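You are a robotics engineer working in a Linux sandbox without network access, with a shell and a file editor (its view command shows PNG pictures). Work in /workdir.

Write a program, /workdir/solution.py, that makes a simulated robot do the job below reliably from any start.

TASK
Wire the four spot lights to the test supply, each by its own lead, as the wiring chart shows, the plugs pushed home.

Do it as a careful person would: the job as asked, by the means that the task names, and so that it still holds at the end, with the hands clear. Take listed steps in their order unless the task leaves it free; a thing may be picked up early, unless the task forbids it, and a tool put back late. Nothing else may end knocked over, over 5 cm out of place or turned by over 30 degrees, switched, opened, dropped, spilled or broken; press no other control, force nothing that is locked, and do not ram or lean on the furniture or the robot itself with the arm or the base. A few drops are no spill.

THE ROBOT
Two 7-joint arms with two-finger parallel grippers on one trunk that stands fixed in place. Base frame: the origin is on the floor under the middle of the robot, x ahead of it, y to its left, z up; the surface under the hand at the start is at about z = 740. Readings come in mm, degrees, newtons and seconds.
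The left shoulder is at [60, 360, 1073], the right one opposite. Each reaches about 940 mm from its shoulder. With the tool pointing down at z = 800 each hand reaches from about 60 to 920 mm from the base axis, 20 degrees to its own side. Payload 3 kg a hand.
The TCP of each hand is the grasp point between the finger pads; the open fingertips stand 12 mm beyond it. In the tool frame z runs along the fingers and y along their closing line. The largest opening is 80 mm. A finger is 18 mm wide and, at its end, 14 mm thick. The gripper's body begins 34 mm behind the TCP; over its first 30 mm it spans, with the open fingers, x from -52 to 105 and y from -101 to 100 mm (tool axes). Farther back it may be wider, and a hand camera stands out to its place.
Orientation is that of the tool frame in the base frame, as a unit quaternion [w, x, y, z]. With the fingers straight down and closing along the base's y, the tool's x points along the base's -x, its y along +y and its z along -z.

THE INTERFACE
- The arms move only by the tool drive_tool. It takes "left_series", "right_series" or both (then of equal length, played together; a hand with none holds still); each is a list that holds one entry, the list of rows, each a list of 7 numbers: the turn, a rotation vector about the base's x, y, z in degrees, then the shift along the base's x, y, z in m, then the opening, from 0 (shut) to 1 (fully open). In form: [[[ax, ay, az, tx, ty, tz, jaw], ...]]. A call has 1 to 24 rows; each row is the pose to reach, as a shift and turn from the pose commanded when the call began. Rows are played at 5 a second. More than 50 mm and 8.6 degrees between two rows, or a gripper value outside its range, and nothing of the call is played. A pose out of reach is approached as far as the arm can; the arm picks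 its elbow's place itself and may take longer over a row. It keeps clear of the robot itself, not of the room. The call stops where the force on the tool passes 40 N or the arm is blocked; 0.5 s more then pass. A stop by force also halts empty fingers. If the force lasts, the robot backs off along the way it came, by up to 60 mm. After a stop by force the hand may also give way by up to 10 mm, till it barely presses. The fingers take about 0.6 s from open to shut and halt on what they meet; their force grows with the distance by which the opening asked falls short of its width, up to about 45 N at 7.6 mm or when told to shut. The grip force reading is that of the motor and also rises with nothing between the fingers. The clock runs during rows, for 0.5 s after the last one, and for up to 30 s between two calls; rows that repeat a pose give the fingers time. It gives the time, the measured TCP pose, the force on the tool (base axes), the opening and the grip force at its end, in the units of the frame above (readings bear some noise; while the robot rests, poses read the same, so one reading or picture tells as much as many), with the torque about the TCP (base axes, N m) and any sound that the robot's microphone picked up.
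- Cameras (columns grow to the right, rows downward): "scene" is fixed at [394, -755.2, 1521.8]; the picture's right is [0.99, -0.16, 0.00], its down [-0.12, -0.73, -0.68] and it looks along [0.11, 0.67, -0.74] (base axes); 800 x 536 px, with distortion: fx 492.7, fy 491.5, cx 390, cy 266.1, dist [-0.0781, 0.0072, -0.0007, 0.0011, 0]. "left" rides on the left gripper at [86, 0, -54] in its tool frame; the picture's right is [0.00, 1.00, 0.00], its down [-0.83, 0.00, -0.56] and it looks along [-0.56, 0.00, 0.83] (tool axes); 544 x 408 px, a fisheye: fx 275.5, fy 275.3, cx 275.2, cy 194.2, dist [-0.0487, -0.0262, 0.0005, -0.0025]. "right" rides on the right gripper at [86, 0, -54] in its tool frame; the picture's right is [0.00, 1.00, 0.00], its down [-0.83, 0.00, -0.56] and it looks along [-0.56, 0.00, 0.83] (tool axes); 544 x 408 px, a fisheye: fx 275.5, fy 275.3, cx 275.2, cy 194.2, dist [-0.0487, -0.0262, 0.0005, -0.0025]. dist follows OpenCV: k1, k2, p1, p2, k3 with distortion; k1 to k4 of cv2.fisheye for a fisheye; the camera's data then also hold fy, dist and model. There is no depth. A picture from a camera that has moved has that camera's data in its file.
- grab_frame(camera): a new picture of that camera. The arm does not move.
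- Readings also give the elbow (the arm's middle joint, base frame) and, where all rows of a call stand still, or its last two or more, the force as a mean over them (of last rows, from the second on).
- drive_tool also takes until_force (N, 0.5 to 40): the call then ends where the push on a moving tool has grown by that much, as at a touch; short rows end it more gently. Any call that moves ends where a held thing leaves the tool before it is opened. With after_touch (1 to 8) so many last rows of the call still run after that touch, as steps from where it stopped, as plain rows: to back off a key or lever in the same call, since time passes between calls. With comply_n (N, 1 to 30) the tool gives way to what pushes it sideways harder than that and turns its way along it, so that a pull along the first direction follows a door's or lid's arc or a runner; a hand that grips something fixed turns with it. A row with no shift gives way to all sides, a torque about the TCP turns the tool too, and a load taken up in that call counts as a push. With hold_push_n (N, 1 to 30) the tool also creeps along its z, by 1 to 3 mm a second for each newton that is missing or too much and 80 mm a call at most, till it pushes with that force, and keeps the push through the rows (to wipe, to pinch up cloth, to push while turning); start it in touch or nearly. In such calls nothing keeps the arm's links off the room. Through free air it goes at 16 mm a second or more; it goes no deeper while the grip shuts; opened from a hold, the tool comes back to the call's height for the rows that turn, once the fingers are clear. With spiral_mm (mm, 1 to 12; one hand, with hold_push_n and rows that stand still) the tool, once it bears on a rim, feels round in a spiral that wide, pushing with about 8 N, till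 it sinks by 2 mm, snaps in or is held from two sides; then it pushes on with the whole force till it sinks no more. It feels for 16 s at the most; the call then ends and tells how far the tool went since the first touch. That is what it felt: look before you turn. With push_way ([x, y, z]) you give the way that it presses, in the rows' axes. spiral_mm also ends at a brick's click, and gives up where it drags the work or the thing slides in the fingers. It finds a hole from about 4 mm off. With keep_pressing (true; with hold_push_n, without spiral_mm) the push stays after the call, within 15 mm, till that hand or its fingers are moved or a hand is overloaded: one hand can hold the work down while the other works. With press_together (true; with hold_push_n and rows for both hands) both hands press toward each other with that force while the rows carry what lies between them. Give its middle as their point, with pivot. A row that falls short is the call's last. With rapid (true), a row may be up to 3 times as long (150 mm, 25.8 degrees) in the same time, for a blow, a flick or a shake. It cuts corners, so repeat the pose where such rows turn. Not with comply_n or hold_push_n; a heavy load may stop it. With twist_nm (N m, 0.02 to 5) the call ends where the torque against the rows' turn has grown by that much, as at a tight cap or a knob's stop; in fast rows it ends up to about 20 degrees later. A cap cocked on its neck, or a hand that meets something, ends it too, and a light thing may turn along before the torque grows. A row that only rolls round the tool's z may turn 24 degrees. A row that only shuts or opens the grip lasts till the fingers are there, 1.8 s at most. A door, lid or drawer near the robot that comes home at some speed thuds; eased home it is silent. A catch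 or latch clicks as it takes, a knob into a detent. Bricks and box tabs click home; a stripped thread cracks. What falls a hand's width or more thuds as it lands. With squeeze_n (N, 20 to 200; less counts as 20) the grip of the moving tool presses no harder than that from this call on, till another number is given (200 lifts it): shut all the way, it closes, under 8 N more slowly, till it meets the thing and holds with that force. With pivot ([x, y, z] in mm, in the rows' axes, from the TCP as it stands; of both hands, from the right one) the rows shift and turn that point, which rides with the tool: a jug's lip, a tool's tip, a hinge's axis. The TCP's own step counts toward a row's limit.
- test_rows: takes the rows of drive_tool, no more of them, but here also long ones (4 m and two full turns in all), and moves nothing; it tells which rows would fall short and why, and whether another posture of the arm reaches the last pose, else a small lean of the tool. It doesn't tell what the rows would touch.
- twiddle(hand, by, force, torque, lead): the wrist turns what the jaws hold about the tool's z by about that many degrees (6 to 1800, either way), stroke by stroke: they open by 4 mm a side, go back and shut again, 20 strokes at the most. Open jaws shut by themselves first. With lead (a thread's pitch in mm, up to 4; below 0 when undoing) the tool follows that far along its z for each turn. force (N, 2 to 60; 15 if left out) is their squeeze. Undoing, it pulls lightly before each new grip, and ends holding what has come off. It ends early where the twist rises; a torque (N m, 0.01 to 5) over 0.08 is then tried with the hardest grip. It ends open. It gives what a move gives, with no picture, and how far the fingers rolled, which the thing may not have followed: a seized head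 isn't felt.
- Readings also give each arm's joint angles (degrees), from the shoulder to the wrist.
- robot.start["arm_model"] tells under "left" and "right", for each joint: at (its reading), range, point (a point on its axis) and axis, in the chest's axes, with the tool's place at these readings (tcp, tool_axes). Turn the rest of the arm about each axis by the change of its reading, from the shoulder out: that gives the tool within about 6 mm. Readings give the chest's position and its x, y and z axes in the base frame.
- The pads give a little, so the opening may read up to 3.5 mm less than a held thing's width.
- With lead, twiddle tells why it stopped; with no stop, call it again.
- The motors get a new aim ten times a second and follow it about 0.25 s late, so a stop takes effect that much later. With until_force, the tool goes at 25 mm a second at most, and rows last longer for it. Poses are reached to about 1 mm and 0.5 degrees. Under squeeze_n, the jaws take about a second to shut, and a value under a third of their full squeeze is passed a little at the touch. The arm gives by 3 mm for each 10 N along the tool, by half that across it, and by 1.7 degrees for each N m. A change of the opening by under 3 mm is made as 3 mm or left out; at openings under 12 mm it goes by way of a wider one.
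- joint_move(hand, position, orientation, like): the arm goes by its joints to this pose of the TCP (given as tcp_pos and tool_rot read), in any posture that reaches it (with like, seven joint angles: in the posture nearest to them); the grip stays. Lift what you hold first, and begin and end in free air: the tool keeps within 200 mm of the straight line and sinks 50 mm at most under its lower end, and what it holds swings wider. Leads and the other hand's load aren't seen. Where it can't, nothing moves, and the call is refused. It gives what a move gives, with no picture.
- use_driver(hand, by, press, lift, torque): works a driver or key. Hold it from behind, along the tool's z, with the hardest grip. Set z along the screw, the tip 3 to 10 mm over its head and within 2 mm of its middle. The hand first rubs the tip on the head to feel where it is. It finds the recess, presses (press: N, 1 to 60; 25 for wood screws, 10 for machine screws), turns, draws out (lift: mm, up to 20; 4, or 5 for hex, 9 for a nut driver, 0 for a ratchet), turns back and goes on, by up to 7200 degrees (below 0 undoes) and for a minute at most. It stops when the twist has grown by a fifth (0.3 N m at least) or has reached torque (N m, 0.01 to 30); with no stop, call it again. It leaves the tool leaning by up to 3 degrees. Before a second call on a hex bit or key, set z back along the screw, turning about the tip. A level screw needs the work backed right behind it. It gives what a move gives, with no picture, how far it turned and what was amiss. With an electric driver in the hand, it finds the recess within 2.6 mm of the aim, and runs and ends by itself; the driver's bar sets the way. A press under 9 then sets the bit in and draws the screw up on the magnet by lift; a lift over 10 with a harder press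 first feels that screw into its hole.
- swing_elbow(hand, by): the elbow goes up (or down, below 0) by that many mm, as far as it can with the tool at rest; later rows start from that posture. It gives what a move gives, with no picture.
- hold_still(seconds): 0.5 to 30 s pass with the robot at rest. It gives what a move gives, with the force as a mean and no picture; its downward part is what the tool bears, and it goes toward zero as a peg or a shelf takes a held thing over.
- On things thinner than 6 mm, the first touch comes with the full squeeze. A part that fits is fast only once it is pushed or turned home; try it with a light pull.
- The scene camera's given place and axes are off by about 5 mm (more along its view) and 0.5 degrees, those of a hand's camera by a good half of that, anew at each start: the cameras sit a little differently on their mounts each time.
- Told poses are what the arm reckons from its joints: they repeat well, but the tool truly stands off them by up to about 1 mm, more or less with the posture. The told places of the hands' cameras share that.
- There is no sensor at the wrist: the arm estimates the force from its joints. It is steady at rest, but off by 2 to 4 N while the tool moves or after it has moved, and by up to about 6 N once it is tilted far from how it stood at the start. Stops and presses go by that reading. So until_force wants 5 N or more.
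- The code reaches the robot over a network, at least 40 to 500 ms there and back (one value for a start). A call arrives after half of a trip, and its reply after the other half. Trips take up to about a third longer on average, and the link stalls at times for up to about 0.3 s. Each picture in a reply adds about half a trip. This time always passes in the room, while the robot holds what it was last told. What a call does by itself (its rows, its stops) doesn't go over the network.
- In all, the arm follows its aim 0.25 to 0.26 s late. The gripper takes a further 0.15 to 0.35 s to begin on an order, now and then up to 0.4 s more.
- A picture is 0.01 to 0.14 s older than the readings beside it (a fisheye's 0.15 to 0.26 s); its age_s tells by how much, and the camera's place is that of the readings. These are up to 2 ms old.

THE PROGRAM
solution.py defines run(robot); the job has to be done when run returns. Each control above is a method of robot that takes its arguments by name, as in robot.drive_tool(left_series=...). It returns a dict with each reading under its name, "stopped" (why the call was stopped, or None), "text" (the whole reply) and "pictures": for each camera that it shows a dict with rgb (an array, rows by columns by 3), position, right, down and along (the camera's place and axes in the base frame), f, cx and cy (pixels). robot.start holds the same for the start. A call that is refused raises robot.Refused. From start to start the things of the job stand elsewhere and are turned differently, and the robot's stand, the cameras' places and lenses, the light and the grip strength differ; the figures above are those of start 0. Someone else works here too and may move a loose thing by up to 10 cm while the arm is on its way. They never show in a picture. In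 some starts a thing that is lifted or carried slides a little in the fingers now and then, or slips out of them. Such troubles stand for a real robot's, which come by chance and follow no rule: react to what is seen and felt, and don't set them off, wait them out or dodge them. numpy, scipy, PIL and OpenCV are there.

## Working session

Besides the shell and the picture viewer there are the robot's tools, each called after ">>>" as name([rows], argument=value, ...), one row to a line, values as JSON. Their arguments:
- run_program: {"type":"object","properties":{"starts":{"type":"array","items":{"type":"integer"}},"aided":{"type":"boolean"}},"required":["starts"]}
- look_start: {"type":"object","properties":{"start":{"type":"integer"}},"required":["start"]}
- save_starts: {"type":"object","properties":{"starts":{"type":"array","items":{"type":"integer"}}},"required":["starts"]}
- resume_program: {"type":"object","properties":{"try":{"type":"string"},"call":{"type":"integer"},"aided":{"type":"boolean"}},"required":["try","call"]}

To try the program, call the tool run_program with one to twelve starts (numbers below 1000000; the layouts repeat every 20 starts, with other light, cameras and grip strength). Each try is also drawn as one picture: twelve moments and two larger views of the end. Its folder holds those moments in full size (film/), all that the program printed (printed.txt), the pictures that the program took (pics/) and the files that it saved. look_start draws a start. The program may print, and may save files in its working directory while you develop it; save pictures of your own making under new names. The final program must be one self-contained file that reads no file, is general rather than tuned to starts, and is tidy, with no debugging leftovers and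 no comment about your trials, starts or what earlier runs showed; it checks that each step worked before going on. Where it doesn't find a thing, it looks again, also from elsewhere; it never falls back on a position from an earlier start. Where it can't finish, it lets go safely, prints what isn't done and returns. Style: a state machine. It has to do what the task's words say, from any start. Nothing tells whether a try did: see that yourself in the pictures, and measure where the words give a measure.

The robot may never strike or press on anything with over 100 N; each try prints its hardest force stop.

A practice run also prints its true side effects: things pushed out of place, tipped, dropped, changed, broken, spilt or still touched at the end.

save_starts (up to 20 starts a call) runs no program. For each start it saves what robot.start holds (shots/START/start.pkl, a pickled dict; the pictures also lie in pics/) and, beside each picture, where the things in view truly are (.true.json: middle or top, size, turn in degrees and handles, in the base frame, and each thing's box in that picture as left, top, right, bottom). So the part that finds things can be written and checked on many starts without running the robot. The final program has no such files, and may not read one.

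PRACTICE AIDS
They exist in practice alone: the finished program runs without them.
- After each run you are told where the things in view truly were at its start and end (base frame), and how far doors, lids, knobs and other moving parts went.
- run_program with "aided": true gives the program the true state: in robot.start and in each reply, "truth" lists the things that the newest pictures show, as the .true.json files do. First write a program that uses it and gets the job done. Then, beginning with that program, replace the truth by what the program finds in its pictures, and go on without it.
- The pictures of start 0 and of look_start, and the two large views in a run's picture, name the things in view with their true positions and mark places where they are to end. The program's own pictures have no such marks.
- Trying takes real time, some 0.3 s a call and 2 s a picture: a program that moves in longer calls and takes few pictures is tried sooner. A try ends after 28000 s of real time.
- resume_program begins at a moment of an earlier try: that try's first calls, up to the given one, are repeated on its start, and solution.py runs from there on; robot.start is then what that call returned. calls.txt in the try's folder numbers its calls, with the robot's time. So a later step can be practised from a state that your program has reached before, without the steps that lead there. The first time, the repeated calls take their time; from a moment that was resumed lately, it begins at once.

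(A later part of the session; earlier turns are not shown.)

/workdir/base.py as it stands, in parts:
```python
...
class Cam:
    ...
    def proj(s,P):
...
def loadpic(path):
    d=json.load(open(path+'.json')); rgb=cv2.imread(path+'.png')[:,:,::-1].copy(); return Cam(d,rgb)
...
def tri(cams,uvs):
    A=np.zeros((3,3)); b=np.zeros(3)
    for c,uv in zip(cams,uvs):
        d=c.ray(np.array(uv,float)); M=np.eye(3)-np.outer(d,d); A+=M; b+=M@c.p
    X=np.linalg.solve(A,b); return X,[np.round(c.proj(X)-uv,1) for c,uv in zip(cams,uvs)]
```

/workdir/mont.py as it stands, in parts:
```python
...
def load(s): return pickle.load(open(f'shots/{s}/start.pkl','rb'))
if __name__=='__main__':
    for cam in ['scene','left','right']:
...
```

>>> run_program(starts=[0])

```text
start 0: the program ran to its end; ended at 17 s after 19 calls; force stops 0; side effects: none; picture: runs/002_start0/film.png
truly, at the start (base frame, mm): red lead middle [446.0, -77.0, 743.0]; red plug middle [423.0, 163.0, 747.0], turned 31.0 degrees; red plug middle [438.0, -318.0, 747.0], turned -88.0 degrees; blue lead middle [586.0, -87.0, 743.0]; blue plug middle [596.0, 142.0, 747.0], turned 15.0 degrees; blue plug middle [577.0, -315.0, 747.0], turned 17.0 degrees; yellow lead middle [426.0, -217.0, 743.0]; yellow plug middle [443.0, 23.0, 747.0], turned 4.0 degrees; yellow plug middle [409.0, -457.0, 747.0], turned 6.0 degrees; green lead middle [515.0, -118.0, 743.0]; green plug middle [490.0, 110.0, 747.0], turned 23.0 degrees; green plug middle [541.0, -345.0, 747.0], turned 21.0 degrees; green stick lamp middle [516.0, 311.0, 803.0], turned 30.0 degrees; red stick lamp middle [580.0, 311.0, 803.0], turned -130.0 degrees; guard nut middle [455.0, -655.0, 746.0], turned -90.0 degrees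; red stick lamp middle [516.0, 375.0, 803.0], turned 150.0 degrees
truly, at the end (base frame, mm): red lead middle [446.0, -77.0, 743.0]; red plug middle [423.0, 163.0, 747.0], turned 31.0 degrees; red plug middle [438.0, -318.0, 747.0], turned -88.0 degrees; blue lead middle [586.0, -87.0, 743.0]; blue plug middle [596.0, 142.0, 747.0], turned 15.0 degrees; blue plug middle [577.0, -315.0, 747.0], turned 17.0 degrees; yellow lead middle [426.0, -217.0, 743.0]; yellow plug middle [443.0, 23.0, 747.0], turned 4.0 degrees; yellow plug middle [409.0, -457.0, 747.0], turned 6.0 degrees; green lead middle [515.0, -118.0, 743.0]; green plug middle [490.0, 110.0, 747.0], turned 23.0 degrees; green plug middle [541.0, -345.0, 747.0], turned 21.0 degrees; green stick lamp middle [516.0, 311.0, 803.0], turned 30.0 degrees; red stick lamp middle [580.0, 311.0, 803.0], turned -130.0 degrees; green stick lamp middle [644.0, 311.0, 803.0], turned -170.0 degrees; red stick lamp middle [516.0, 375.0, 803.0], turned 150.0 degrees
llow a turn about the tool's z of: [110.0, -210.0]
chest position: [-0.3, 0.1, 1072.9]
chest axes: [[1.0, 0.0, 0.0005], [0.0, 1.0, -0.0001], [-0.0005, 0.0001, 1.0]]
dict_keys(['stopped', 'text', 't', 'left_tcp_pos', 'left_tool_rot', 'left_force', 'left_wrist_torque', 'left_finger_gap', 'left_grip_force', 'left_joint angles', 'left_elbow', 'right_tcp_pos', 'right_tool_rot', 'right_force', 'right_wrist_torque', 'right_finger_gap', 'right_grip_force', 'right_joint angles', 'right_elbow', "left joints allow a turn about the tool's z of", "right joints allow a turn about the tool's z of", 'chest position', 'chest axes', 'pictures'])
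snap left 1.0s
taken
dict_keys(['stopped', 'text', 'taken', 'pictures'])
snap right 0.9s
go 4 1.1s t 4.2 None []
    left [589.9  40.6 839.6] err [-0.1  0.6 -0.4] [0.23 0.08 0.04] F [-1.3, 0.0, 0.4] gap 80.1 0.0 [40.8, 28.6, -10.6, 122.7, -24.6, 13.6, 55.5]
    right [ 599.8 -330.4  839.2] err [-0.2 -0.4 -0.8] [-0.11  0.08 -0.02] F [-2.3, 1.7, -1.1] gap 80.1 0.0 [5.4, 20.1, -3.2, 141.1, -7.4, -1.1, 10.0]
snap left 1.0s
snap right 0.8s
snap scene 1.1s
go 3 1.3s t 7.3 None []
    left [620.4  90.1 809.7] err [ 0.4  0.1 -0.3] [-0.33 -0.4  -0.16] F [0.9, 0.3, 0.6] gap 16.1 0.0 [28.0, 32.7, -3.1, 119.8, -19.0, 14.2, 43.3]
    right [ 630.4 -249.8  810.9] err [0.4 0.2 0.9] [-0.14 -0.17  0.21] F [-1.8, -1.9, -0.1] gap 15.7 0.1 [15.9, 28.2, -5.1, 129.7, -5.8, 7.4, 17.1]
snap left 0.8s
snap right 0.8s
snap scene 1.1s
go 5 1.5s t 10.6 None []
    left [500.1  99.4 849.5] err [ 0.1 -0.6 -0.5] [ 0.34  0.23 -0.23] F [0.4, -0.2, -0.4] gap 80.1 0.1 [20.9, 16.4, 9.3, 135.0, -5.7, 29.3, 34.6]
    right [ 479.9 -299.5  849. ] err [-0.1  0.5 -1. ] [ 0.23  0.   -0.11] F [-1.5, -2.2, -1.5] gap 79.8 0.1 [7.8, 5.6, 0.4, 151.9, 0.3, 22.4, 8.0]
go 3 1.0s t 11.9 None []
    left [439.1 149.7 790.8] err [-0.9 -0.3  0.8] [-0.34  0.23  0.34] F [-0.2, 1.0, 0.6] gap 80.1 0.0 [20.0, 17.4, 7.3, 148.6, -7.5, 14.2, 34.5]
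    right [ 500.2 -330.6  790.1] err [ 0.2 -0.6  0.1] [ 0.23  0.23 -0.11] F [-1.1, -1.7, 0.0] gap 79.8 0.1 [4.4, 18.1, -0.4, 147.2, 1.2, 14.9, 2.9]
snap left 1.0s
snap right 0.7s
go 13 2.6s t 16.1 None []
    left [481.3  60.5 950.1] err [1.3 0.5 0.1] [ 0.34 -0.11 -0.23] F [0.3, 0.0, 1.4] gap 14.7 0.0 [22.5, 4.6, 13.0, 132.5, -1.9, 43.2, 36.7]
    right [ 449.3 -220.2  950.7] err [-0.7 -0.2  0.7] [ 0.08 -0.45 -0.19] F [-2.2, -0.5, -3.4] gap 79.8 0.1 [-40.8, -13.4, 46.3, 152.2, 69.9, 59.9, -135.4]
snap right 1.3s
snap scene 1.1s
every row is in reach
```

```bash
cd /workdir; ls runs/002_start0 runs/002_start0/*; cat runs/002_start0/calls.txt; head -40 runs/002_start0/printed.txt
cat > tile.py <<'EOF'
import sys,cv2,numpy as np
# tile.py out scale cols files...
out,sc,cols=sys.argv[1],float(sys.argv[2]),int(sys.argv[3]); ims=[]
for f in sys.argv[4:]:
    im=cv2.imread(f); im=cv2.resize(im,None,fx=sc,fy=sc,interpolation=cv2.INTER_CUBIC if sc>1 else cv2.INTER_AREA)
    cv2.putText(im,f.split('/')[-1][:-4],(4,16),0,0.5,(0,255,255),1); ims.append(im)
H=max(i.shape[0] for i in ims); W=max(i.shape[1] for i in ims)
rows=(len(ims)+cols-1)//cols; M=np.zeros((H*rows,W*cols,3),np.uint8)
for k,i in enumerate(ims): M[k//cols*H:k//cols*H+i.shape[0],k%cols*W:k%cols*W+i.shape[1]]=i
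cv2.imwrite(out,M)
EOF
```

```text
runs/002_start0/calls.txt
runs/002_start0/film.png
runs/002_start0/printed.txt
runs/002_start0/solution.py

runs/002_start0:
calls.txt
film
film.png
pics
printed.txt
solution.py

runs/002_start0/film:
00_0s.png
01_0s.png
02_5s.png
03_5s.png
04_8s.png
05_8s.png
06_16s.png
07_16s.png
08_17s.png
09_17s.png
10_17s.png
11_17s.png

runs/002_start0/pics:
000_left.json
000_left.png
000_right.json
000_right.png
000_scene.json
000_scene.png
002_left.json
002_left.png
003_right.json
003_right.png
005_left.json
005_left.png
006_right.json
006_right.png
007_scene.json
007_scene.png
009_left.json
009_left.png
010_right.json
010_right.png
011_scene.json
011_scene.png
014_left.json
014_left.png
015_right.json
015_right.png
018_right.json
018_right.png
019_scene.json
019_scene.png
1 1.7 s drive_tool
2 1.9 s grab_frame
3 2.3 s grab_frame
4 4.2 s drive_tool
5 4.5 s grab_frame
6 4.9 s grab_frame
7 5.3 s grab_frame
8 7.3 s drive_tool
9 7.6 s grab_frame
10 8.0 s grab_frame
11 8.4 s grab_frame
12 10.6 s drive_tool
13 11.9 s drive_tool
14 12.2 s grab_frame
15 12.6 s grab_frame
16 16.1 s drive_tool
17 16.4 s grab_frame
18 16.8 s grab_frame
19 17.2 s test_rows
go 5 1.3s t 1.7 None []
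    left [519.8  39.3 950.6] err [-0.2 -0.7  0.6] [0.   0.11 0.11] F [0.0, 0.0, 1.1] gap 80.1 0.0 [31.5, 11.0, 3.5, 123.4, -0.8, 45.7, 35.5]
    right [ 519.6 -330.2  950.5] err [-0.4 -0.2  0.5] [0. 0. 0.] F [-1.8, -0.9, 0.0] gap 80.1 0.1 [1.6, -4.1, 2.1, 143.3, 0.2, 40.8, 3.5]
t: 1.7
left_tcp_pos: [519.8, 39.3, 950.6]
left_tool_rot: [-0.001, -0.001, 1.0, 0.0]
left_force: [0.0, 0.0, 1.1]
left_wrist_torque: [0.15, -0.01, 0.02]
left_finger_gap: 80.1
left_grip_force: 0.0
left_joint angles: [31.5, 11.0, 3.5, 123.4, -0.8, 45.7, 35.5]
left_elbow: [178.1, 282.1, 1367.1]
right_tcp_pos: [519.6, -330.2, 950.5]
right_tool_rot: [0.0, 0.0, 1.0, 0.0]
right_force: [-1.8, -0.9, 0.0]
right_wrist_torque: [0.22, -0.14, -0.04]
right_finger_gap: 80.1
right_grip_force: 0.1
right_joint angles: [1.6, -4.1, 2.1, 143.3, 0.2, 40.8, 3.5]
right_elbow: [120.0, -355.0, 1394.1]
left joints allow a turn about the tool's z of: [250.0, -80.0]
right joints allow a turn about the tool's z of: [110.0, -210.0]
chest position: [-0.3, 0.1, 1072.9]
chest axes: [[1.0, 0.0, 0.0005], [0.0, 1.0, -0.0001], [-0.0005, 0.0001, 1.0]]
dict_keys(['stopped', 'text', 't', 'left_tcp_pos', 'left_tool_rot', 'left_force', 'left_wrist_torque', 'left_finger_gap', 'left_grip_force', 'left_joint angles', 'left_elbow', 'right_tcp_pos', 'right_tool_rot', 'right_force', 'right_wrist_torque', 'right_finger_gap', 'right_grip_force', 'right_joint angles', 'right_elbow', "left joints allow a turn about the tool's z of", "right joints allow a turn about the tool's z of", 'chest position', 'chest axes', 'pictures'])
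snap left 1.0s
taken
dict_keys(['stopped', 'text', 'taken', 'pictures'])
snap right 0.9s
go 4 1.1s t 4.2 None []
    left [589.9  40.6 839.6] err [-0.1  0.6 -0.4] [0.23 0.08 0.04] F [-1.3, 0.0, 0.4] gap 80.1 0.0 [40.8, 28.6, -10.6, 122.7, -24.6, 13.6, 55.5]
    right [ 599.8 -330.4  839.2] err [-0.2 -0.4 -0.8] [-0.11  0.08 -0.02] F [-2.3, 1.7, -1.1] gap 80.1 0.0 [5.4, 20.1, -3.2, 141.1, -7.4, -1.1, 10.0]
snap left 1.0s
snap right 0.8s
snap scene 1.1s
go 3 1.3s t 7.3 None []
    left [620.4  90.1 809.7] err [ 0.4  0.1 -0.3] [-0.33 -0.4  -0.16] F [0.9, 0.3, 0.6] gap 16.1 0.0 [28.0, 32.7, -3.1, 119.8, -19.0, 14.2, 43.3]
    right [ 630.4 -249.8  810.9] err [0.4 0.2 0.9] [-0.14 -0.17  0.21] F [-1.8, -1.9, -0.1] gap 15.7 0.1 [15.9, 28.2, -5.1, 129.7, -5.8, 7.4, 17.1]
snap left 0.8s
snap right 0.8s
```

```bash
cd /workdir; P=runs/002_start0/pics; python3 tile.py v/a.png 1.7 2 $P/005_left.png $P/006_right.png $P/009_left.png $P/010_right.png;  python3 tile.py v/b.png 1.7 2 $P/014_left.png $P/015_right.png $P/018_right.png $P/002_left.png; python3 tile.py v/c.png 1.2 2 $P/011_scene.png $P/019_scene.png
```

```text
(no output)
```

View /workdir/v/a.png

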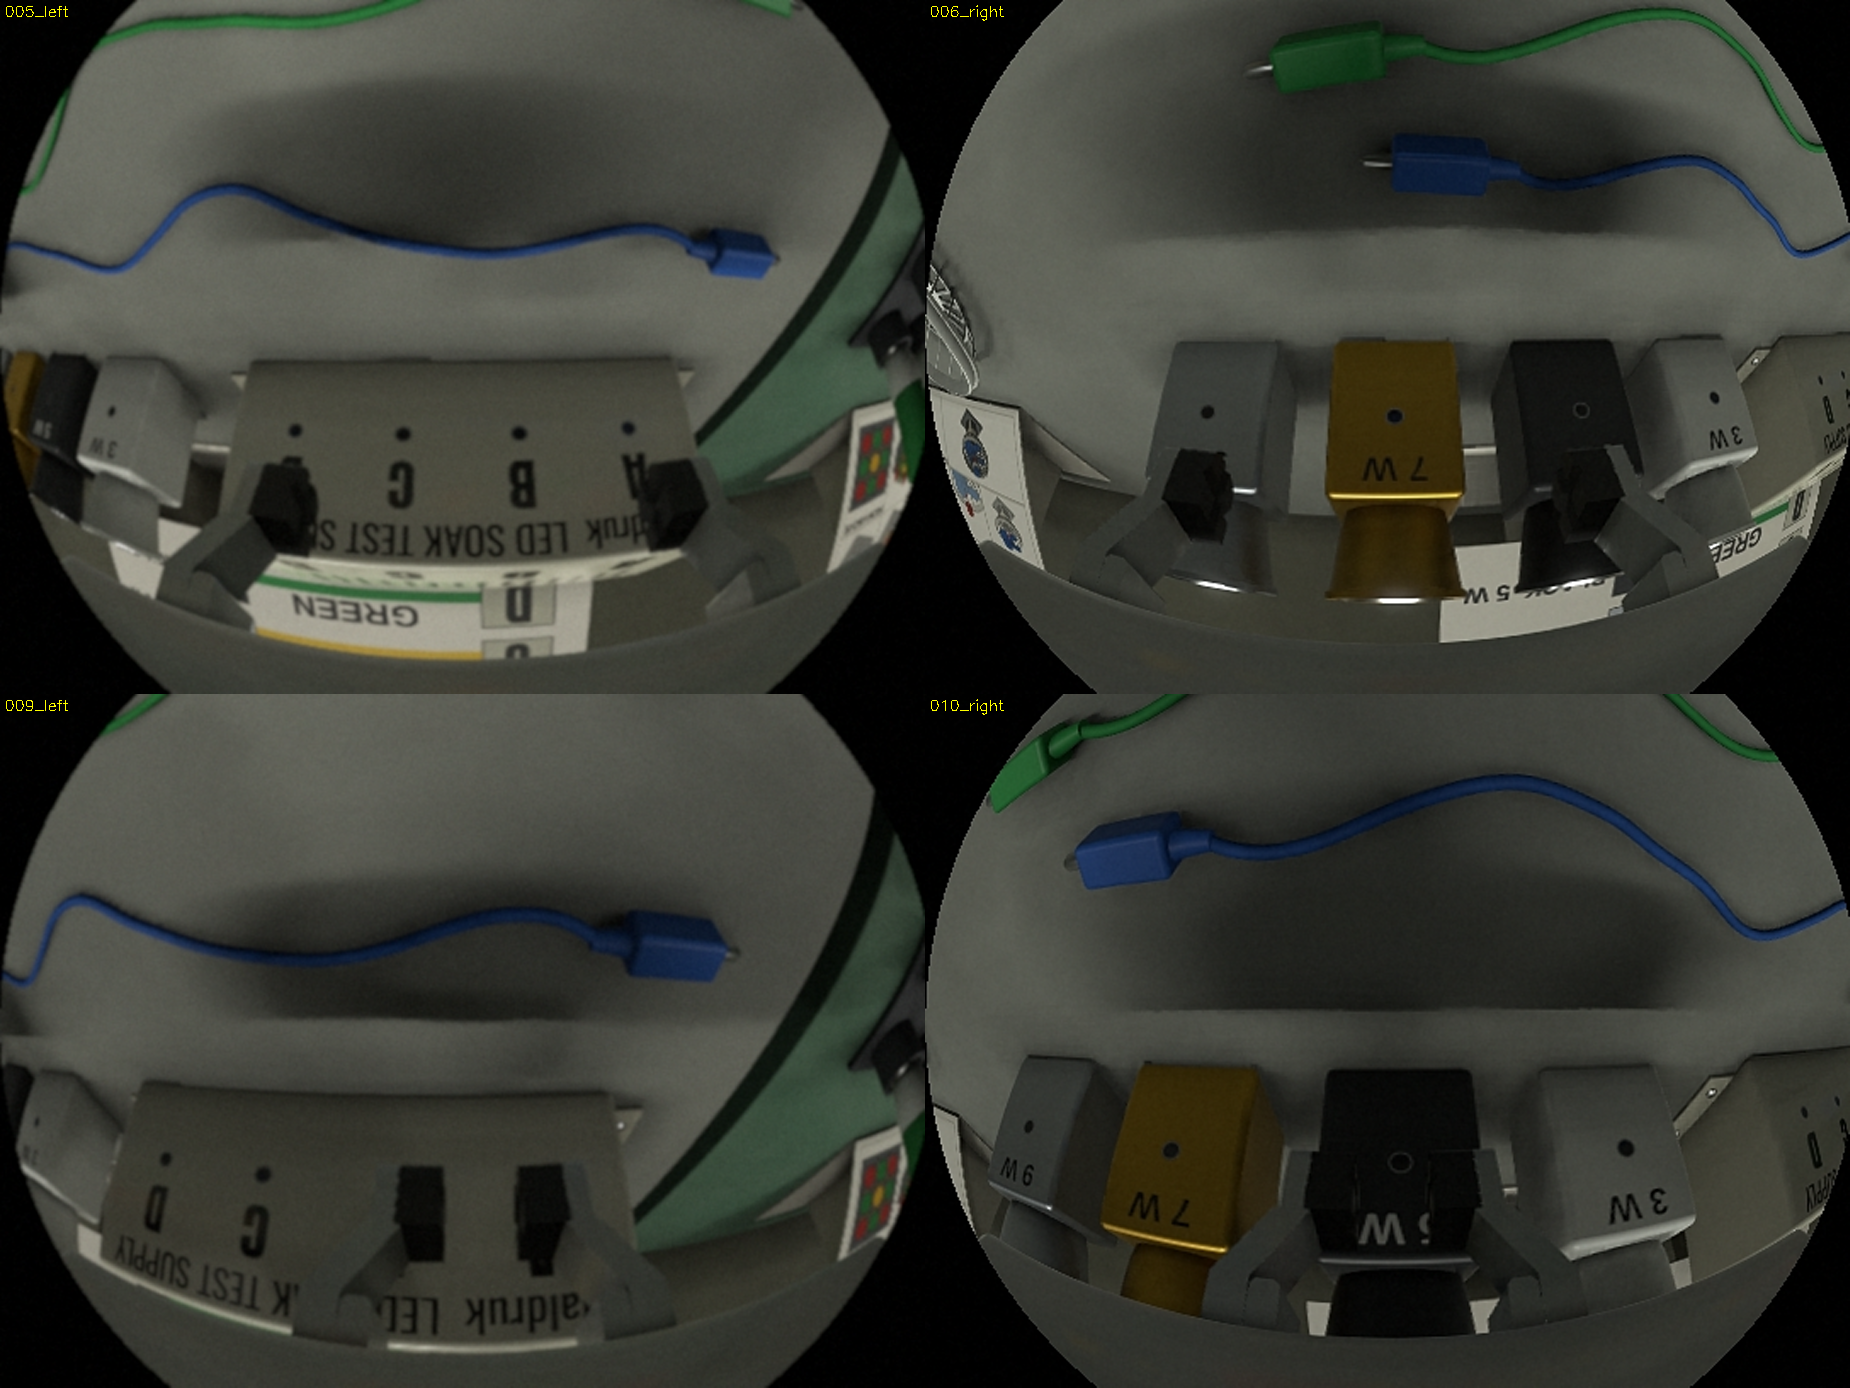

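View /workdir/v/b.png

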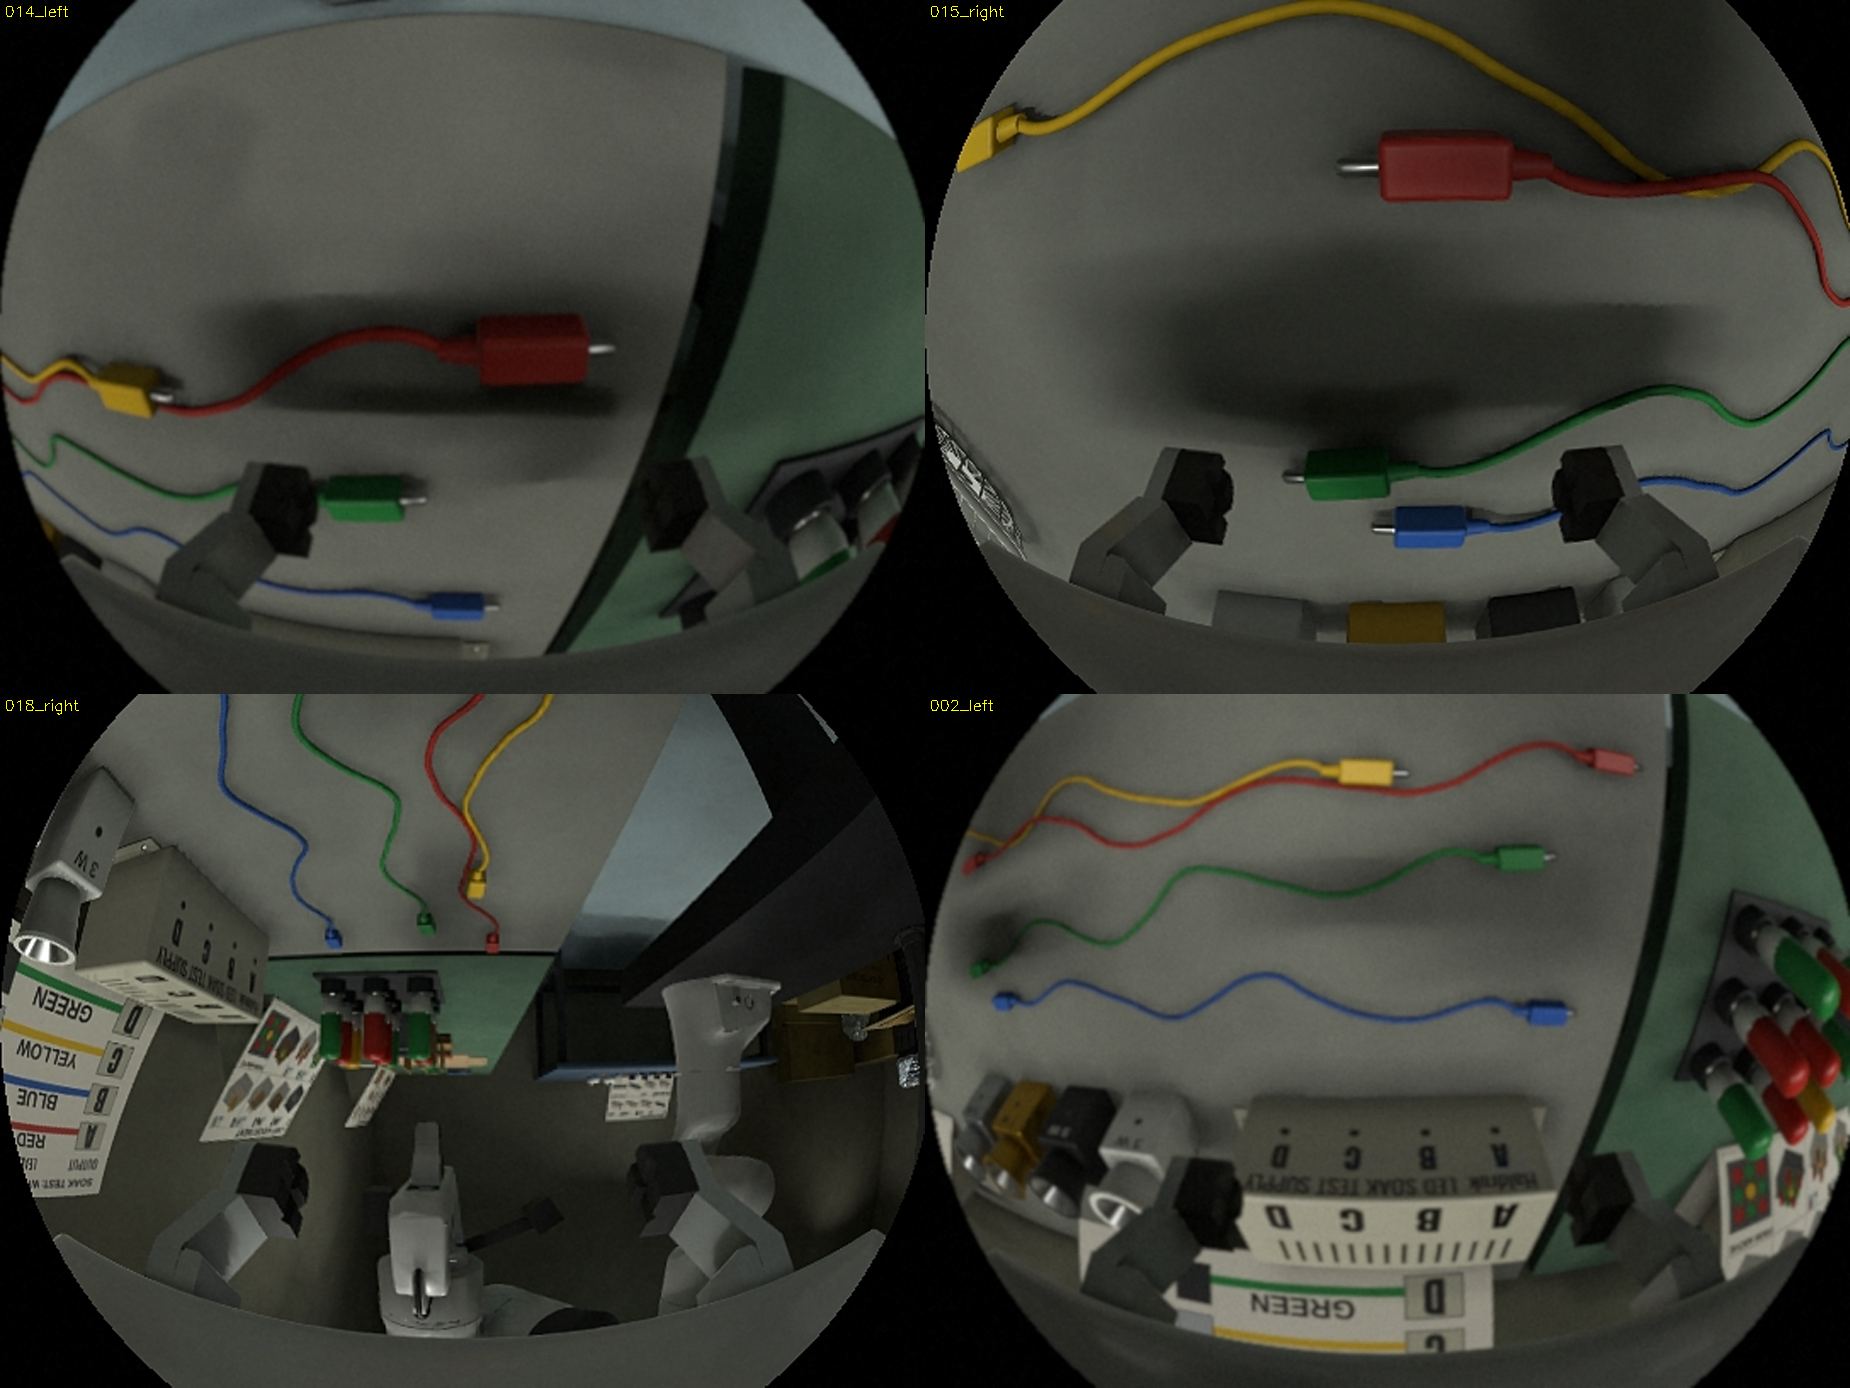

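View /workdir/v/c.png

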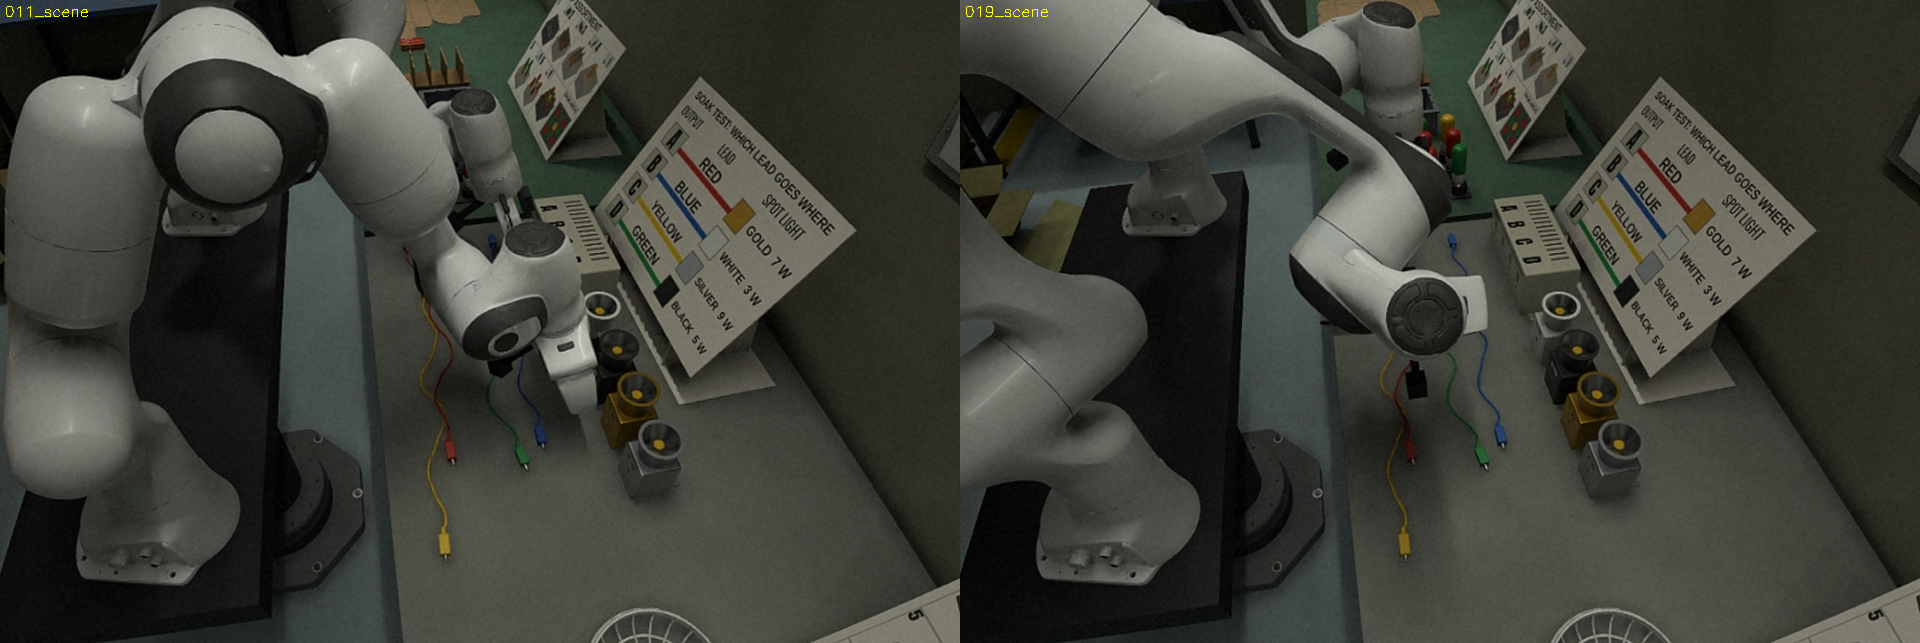

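```bash
cd /workdir; cat > m1.py <<'EOF'
from base import *
P='runs/002_start0/pics/'
def ortho(c,O,U,V,w,h,s):
    u,v=np.meshgrid(np.arange(w*s)/s,np.arange(h*s)/s)
    X=np.array(O,float)+u[...,None]*np.array(U,float)+v[...,None]*np.array(V,float)
    m=c.proj(X).astype(np.float32); return cv2.remap(c.rgb,m[...,0],m[...,1],cv2.INTER_CUBIC)
def grid(im,s,step,lab0,labU,labV):
    im=im.copy()
    for i in range(0,im.shape[1]//s,step):
        cv2.line(im,(i*s,0),(i*s,8),(255,255,0),1); cv2.putText(im,str(lab0[0]+i*labU),(i*s+2,20),0,0.4,(255,255,0),1)
        for j in range(0,im.shape[0]//s,step): cv2.circle(im,(i*s,j*s),1,(255,255,0),-1)
    for j in range(0,im.shape[0]//s,step):
        cv2.putText(im,str(lab0[1]+j*labV),(2,j*s+4),0,0.4,(255,255,0),1)
    return im
def br(im,g=1.8): return np.clip(im.astype(float)*g,0,255).astype(np.uint8)
if __name__=='__main__':
    c=loadpic(P+'018_right')
    a=grid(br(ortho(c,[481.3+120,60.5,950+140],[-1,0,0],[0,0,-1],200+50,170,4),2.5),4,10,(-120,140),1,-1)
    c=loadpic(P+'015_right')
    b=grid(br(ortho(c,[418,-350,747],[0,1,0],[1,0,0],100,40,10)),10,5,(-350,418),1,1)
    cv2.imwrite('v/a.png',np.vstack([a,b])[:,:,::-1])
    k=1.7
    L=[loadpic(P+n) for n in ['002_left','005_left','009_left']]
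    print('D',tri(L,[((1284-925)/k,(1131-694)/k),(296/k,430/k),(166/k,(1159-694)/k)]))
    print('C',tri(L,[((1354-925)/k,(1133-694)/k),(403/k,434/k),(263/k,(1174-694)/k)]))
    print('B',tri(L[:2],[((1427-925)/k,(1133-694)/k),(519/k,433/k)]))
    print('A',tri(L[:2],[((1497-925)/k,(1132-694)/k),(628/k,428/k)]))
    R=[loadpic(P+n) for n in ['006_right','010_right']]
    for n,u,v in [('silver',(1207,412),(1029,1126)),('gold',(1394,416),(1171,1150)),('black',(1581,409),(1400,1162)),('white',(1714,398),(1626,1148))]:
        print(n,tri(R,[((u[0]-925)/k,u[1]/k),((v[0]-925)/k,(v[1]-694)/k)]))
EOF
python3 m1.py
```

```text
D (array([677.67760615, -37.16295317, 783.08673456]), [array([0.1, 0. ]), array([-0.1,  0.5]), array([ 0. , -0.5])])
C (array([677.63213731,  13.01133886, 782.77889262]), [array([-0.2, -0.2]), array([0.1, 0.5]), array([ 0.2, -0.3])])
B (array([679.92915273,  64.1400466 , 780.84145563]), [array([-0.4,  0.1]), array([ 0.7, -0.1])])
A (array([682.18121586, 115.83225228, 779.56932971]), [array([-0.2,  0.1]), array([ 0.3, -0.1])])
silver (array([ 675.94715507, -411.95435521,  779.73369259]), [array([0. , 0.3]), array([-0. , -0.3])])
gold (array([ 675.30280639, -329.68674314,  779.4135703 ]), [array([0. , 0.4]), array([-0. , -0.5])])
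black (array([ 674.52258881, -247.67206277,  779.07460906]), [array([0.1, 0.6]), array([-0.1, -0.7])])
white (array([ 675.64904439, -164.65036548,  778.33724562]), [array([0. , 0.1]), array([-0. , -0.2])])
```

View /workdir/v/a.png

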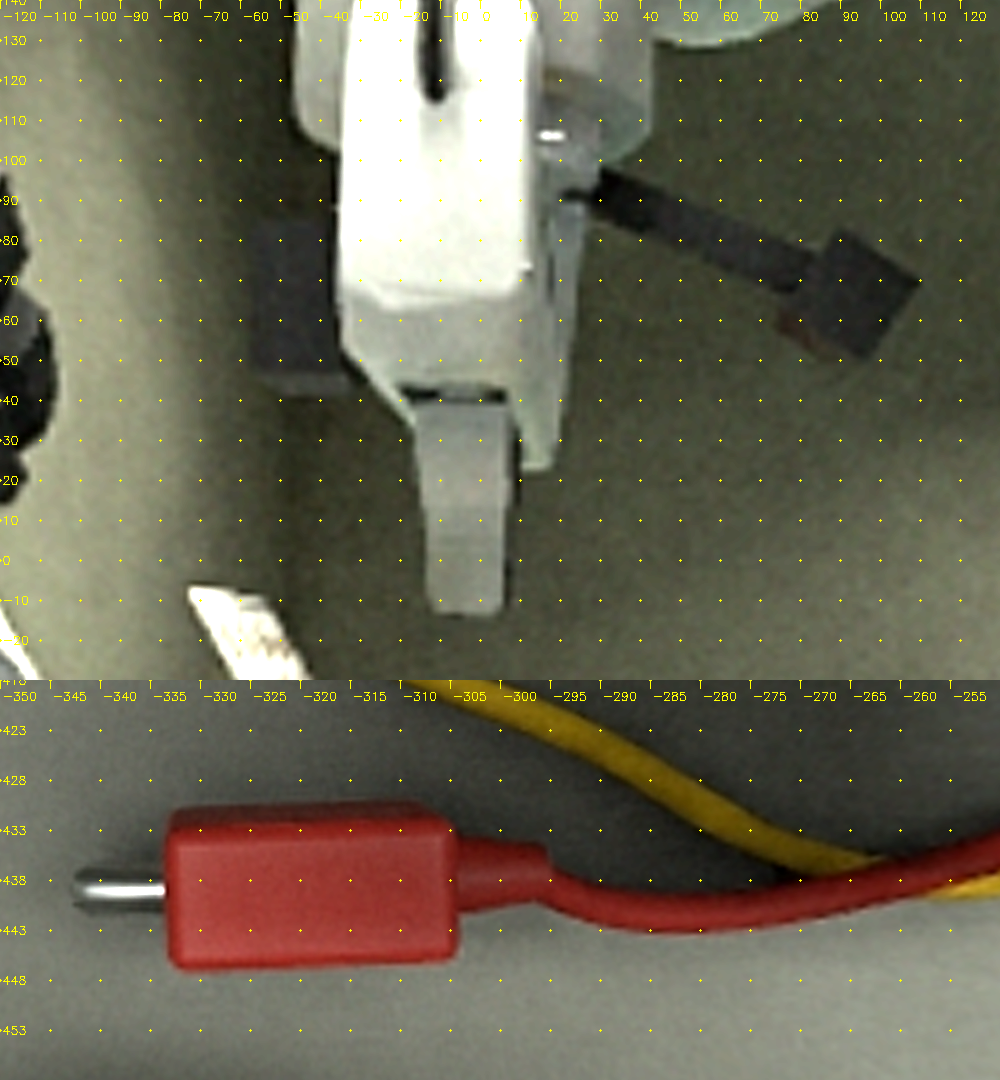

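```bash
cd /workdir; cat > mot.py <<'EOF'
import numpy as np, cv2, time
from scipy.spatial.transform import Rotation as Rot
FLIP=Rot.from_quat([1,0,0,0])
def ori(head,tilt=0.0):
    return Rot.from_euler('z',head,degrees=True)*Rot.from_euler('y',-tilt,degrees=True)*FLIP
def U(h): return np.array([np.cos(np.radians(h)),np.sin(np.radians(h)),0])
Z=np.array([0,0,1.])
class Rig:
    def __init__(s,robot):
        s.r=robot; s.last=robot.start; s.jaw={h:min(1,robot.start[h+'_finger_gap']/80) for h in ('left','right')}
        s.ht={'left':np.array([180.,0]),'right':np.array([-180.,0])}
    def pose(s,h):
        q=s.last[h+'_tool_rot']; return np.array(s.last[h+'_tcp_pos'],float),Rot.from_quat([q[1],q[2],q[3],q[0]])
    def show(s,h,tag=''):
        L=s.last; p,R=s.pose(h)
        print(tag,'t',L['t'],L['stopped'],h,p,np.round((R*ori(*s.ht[h]).inv()).as_rotvec(degrees=True),1),'F',L[h+'_force'],'gap',L[h+'_finger_gap'],L[h+'_grip_force'],L[h+'_joint angles'])
        ex=[l for l in L['text'].split('\n') if not l.startswith(('left','right','chest','t:'))]
        if ex: print('     >>',ex)
    def go(s,h,p,head=None,tilt=None,jaw=None,step=40,extra=0,**kw):
        p=np.array(p,float); a=s.ht[h].copy(); b=np.array([a[0] if head is None else head,a[1] if tilt is None else tilt],float)
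        if jaw is not None: s.jaw[h]=jaw/80
        p0,R0=s.pose(h); n=max(1,int(np.ceil(np.linalg.norm(p-p0)/step)),int(np.ceil(np.linalg.norm(b-a)/7.5)))
        path=[(p0+(p-p0)*k/n,ori(*(a+(b-a)*k/n))) for k in range(1,n+1)]; path+=[path[-1]]*extra
        t0=time.time()
        for i in range(0,len(path),20):
            p0,R0=s.pose(h)
            rows=[[*map(float,(R*R0.inv()).as_rotvec(degrees=True)),*map(float,(q-p0)/1000),float(s.jaw[h])] for q,R in path[i:i+20]]
            s.last=s.r.drive_tool(**{h+'_series':[rows]},**kw)
            if s.last['stopped']: break
        s.ht[h]=b; s.show(h,'go%d %.1fs'%(n,time.time()-t0)); return s.last
    def rel(s,h,d,n=1,jaw=None,**kw):
        if jaw is not None: s.jaw[h]=jaw/80
        rows=[[0,0,0,*map(float,np.array(d)*k/n/1000),float(s.jaw[h])] for k in range(1,n+1)]
        t0=time.time(); s.last=s.r.drive_tool(**{h+'_series':[rows]},**kw); s.show(h,'rel %.1fs'%(time.time()-t0)); return s.last
    def snap(s,c):
        r=s.r.grab_frame(camera=c)
        if 'truth' in r: print('   truth',[(t['name'],t['centre']) for t in (r['truth']['things'] if isinstance(r['truth'],dict) else r['truth']) if 'plug' in t['name']])
        return r
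EOF
cat mot.py > solution.py; cat >> solution.py <<'EOF'
def do(g,h,c,head,sock):
    c=np.array(c,float); u=U(head); T=c-4.5*u; T[2]=756.5
    g.go(h,T+80*Z,head,25,30); g.snap(h)
    g.go(h,T+20*Z); g.snap(h)
    g.go(h,T,step=10); g.snap(h)
    g.rel(h,[0,0,0],jaw=0); g.snap(h)
    g.rel(h,[0,0,40],2); g.snap(h)
    S=np.array(sock,float); F=S+np.array([-18.5,0,9.5])
    g.go(h,F+[-80,0,15],0); g.snap(h)
    g.go(h,F+[-16,0,0],0,step=20); g.snap(h); g.snap('scene')
    g.rel(h,[20,0,0],8,until_force=6)
    g.rel(h,[0,0,0],5,hold_push_n=20,spiral_mm=4,push_way=[1,0,0]); g.snap('scene')
    g.rel(h,[0,0,0],2,jaw=28)
    g.rel(h,[-20,0,40],2); g.snap(h)
    g.rel(h,[-50,0,20],2); g.snap(h); g.snap('scene')
def run(robot):
    g=Rig(robot)
    g.go('left',[450,100,950],97,25)
    do(g,'left',[490,110,747],97,[677,-37.2,780])
    g.go('left',[450,250,1000],90,0)
    g.go('right',[450,-345,950],-82,25); g.snap('right')
    do(g,'right',[541,-345,747],-82,[676,-247.7,780])
    g.go('right',[450,-345,1000],-90,0); g.snap('scene')
EOF
```

```text
(no output)
```

>>> run_program(starts=[0], aided=true)

```text
start 0: the program ran to its end; ended at 68 s after 54 calls; force stops 1, the hardest at 40 N; side effects: none; picture: runs/003_start0/film.png
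truly, at the start (base frame, mm): red lead middle [446.0, -77.0, 743.0]; red plug middle [423.0, 163.0, 747.0], turned 31.0 degrees; red plug middle [438.0, -318.0, 747.0], turned -88.0 degrees; blue lead middle [586.0, -87.0, 743.0]; blue plug middle [596.0, 142.0, 747.0], turned 15.0 degrees; blue plug middle [577.0, -315.0, 747.0], turned 17.0 degrees; yellow lead middle [426.0, -217.0, 743.0]; yellow plug middle [443.0, 23.0, 747.0], turned 4.0 degrees; yellow plug middle [409.0, -457.0, 747.0], turned 6.0 degrees; green lead middle [515.0, -118.0, 743.0]; green plug middle [490.0, 110.0, 747.0], turned 23.0 degrees; green plug middle [541.0, -345.0, 747.0], turned 21.0 degrees; green stick lamp middle [516.0, 311.0, 803.0], turned 30.0 degrees; red stick lamp middle [580.0, 311.0, 803.0], turned -130.0 degrees; guard nut middle [455.0, -655.0, 746.0], turned -90.0 degrees; red stick lamp middle [516.0, 375.0, 803.0], turned 150.0 degrees
truly, at the end (base frame, mm): red lead middle [443.0, -77.0, 743.0]; red plug middle [423.0, 163.0, 747.0], turned 31.0 degrees; red plug middle [438.0, -318.0, 747.0], turned -107.0 degrees; blue lead middle [586.0, -87.0, 743.0]; blue plug middle [596.0, 142.0, 747.0], turned 14.0 degrees; blue plug middle [577.0, -315.0, 747.0], turned -1.0 degrees; yellow lead middle [425.0, -217.0, 743.0]; yellow plug middle [443.0, 24.0, 747.0], turned 0.0 degrees; yellow plug middle [409.0, -457.0, 747.0], turned 13.0 degrees; green lead middle [561.0, -153.0, 754.0]; green plug middle [661.0, -40.0, 780.0], turned -106.0 degrees; green plug middle [658.0, -297.0, 755.0], turned -55.0 degrees; green stick lamp middle [516.0, 311.0, 803.0], turned 30.0 degrees; red stick lamp middle [580.0, 311.0, 803.0], turned -130.0 degrees; red stick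 lamp middle [580.0, 375.0, 803.0], turned -90.0 degrees; green stick lamp middle [644.0, 311.0, 803.0], turned -170.0 degrees
the tool passed its limit at 40 N (the readings are from after the stop); the commanded pose is now the measured one']
   truth [('red plug', [423.0, 163.0, 747.0]), ('red plug', [438.0, -318.0, 747.0]), ('blue plug', [596.0, 142.0, 747.0]), ('blue plug', [577.0, -315.0, 747.0]), ('yellow plug', [443.0, 24.0, 747.0]), ('yellow plug', [409.0, -457.0, 747.0]), ('green plug', [661.0, -40.0, 780.0]), ('green plug', [664.0, -277.0, 760.0])]
rel 2.0s t 60.3 None right [ 661.5 -247.4  792.3] [-0.6 -0.2  0.1] F [-1.3, -0.7, -0.8] gap 27.6 0.1 [2.4, 36.0, 1.1, 118.1, -73.2, 2.5, -104.4]
     >> ['stops so far: 1, the hardest at 40 N']
rel 0.6s t 61.5 None right [ 642.1 -247.4  832.1] [-0.6 -0.3 -0. ] F [-1.4, -2.8, 0.5] gap 27.6 0.1 [-0.9, 28.1, 5.0, 125.1, -68.9, 4.4, -109.3]
     >> ['stops so far: 1, the hardest at 40 N']
   truth [('red plug', [423.0, 163.0, 747.0]), ('red plug', [438.0, -318.0, 747.0]), ('blue plug', [596.0, 142.0, 747.0]), ('blue plug', [577.0, -315.0, 747.0]), ('yellow plug', [443.0, 24.0, 747.0]), ('yellow plug', [409.0, -457.0, 747.0]), ('green plug', [661.0, -40.0, 780.0]), ('green plug', [658.0, -297.0, 755.0])]
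rel 0.7s t 63.1 None right [ 591.3 -247.8  851.7] [-0.6 -0.3 -0. ] F [-1.9, -0.7, 0.0] gap 27.6 0.1 [1.9, 20.0, 1.9, 134.1, -75.8, 2.7, -101.5]
     >> ['stops so far: 1, the hardest at 40 N']
   truth [('red plug', [423.0, 163.0, 747.0]), ('red plug', [438.0, -318.0, 747.0]), ('blue plug', [596.0, 142.0, 747.0]), ('blue plug', [577.0, -315.0, 747.0]), ('yellow plug', [443.0, 24.0, 747.0]), ('yellow plug', [409.0, -457.0, 747.0]), ('green plug', [661.0, -40.0, 780.0]), ('green plug', [658.0, -297.0, 755.0])]
   truth [('red plug', [423.0, 163.0, 747.0]), ('red plug', [438.0, -318.0, 747.0]), ('blue plug', [596.0, 142.0, 747.0]), ('blue plug', [577.0, -315.0, 747.0]), ('yellow plug', [443.0, 24.0, 747.0]), ('yellow plug', [409.0, -457.0, 747.0]), ('green plug', [661.0, -40.0, 780.0]), ('green plug', [658.0, -297.0, 755.0])]
go13 2.5s t 67.2 None right [ 450.3 -344.5  999.8] [ 0.1 -0.1 -0.2] F [-0.6, -0.5, -1.8] gap 27.6 0.0 [-6.7, -22.2, 9.1, 153.0, 4.6, 49.0, -91.2]
     >> ['stops so far: 1, the hardest at 40 N']
   truth [('red plug', [423.0, 163.0, 747.0]), ('red plug', [438.0, -318.0, 747.0]), ('blue plug', [596.0, 142.0, 747.0]), ('blue plug', [577.0, -315.0, 747.0]), ('yellow plug', [443.0, 24.0, 747.0]), ('yellow plug', [409.0, -457.0, 747.0]), ('green plug', [661.0, -40.0, 780.0]), ('green plug', [658.0, -297.0, 755.0])]
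```

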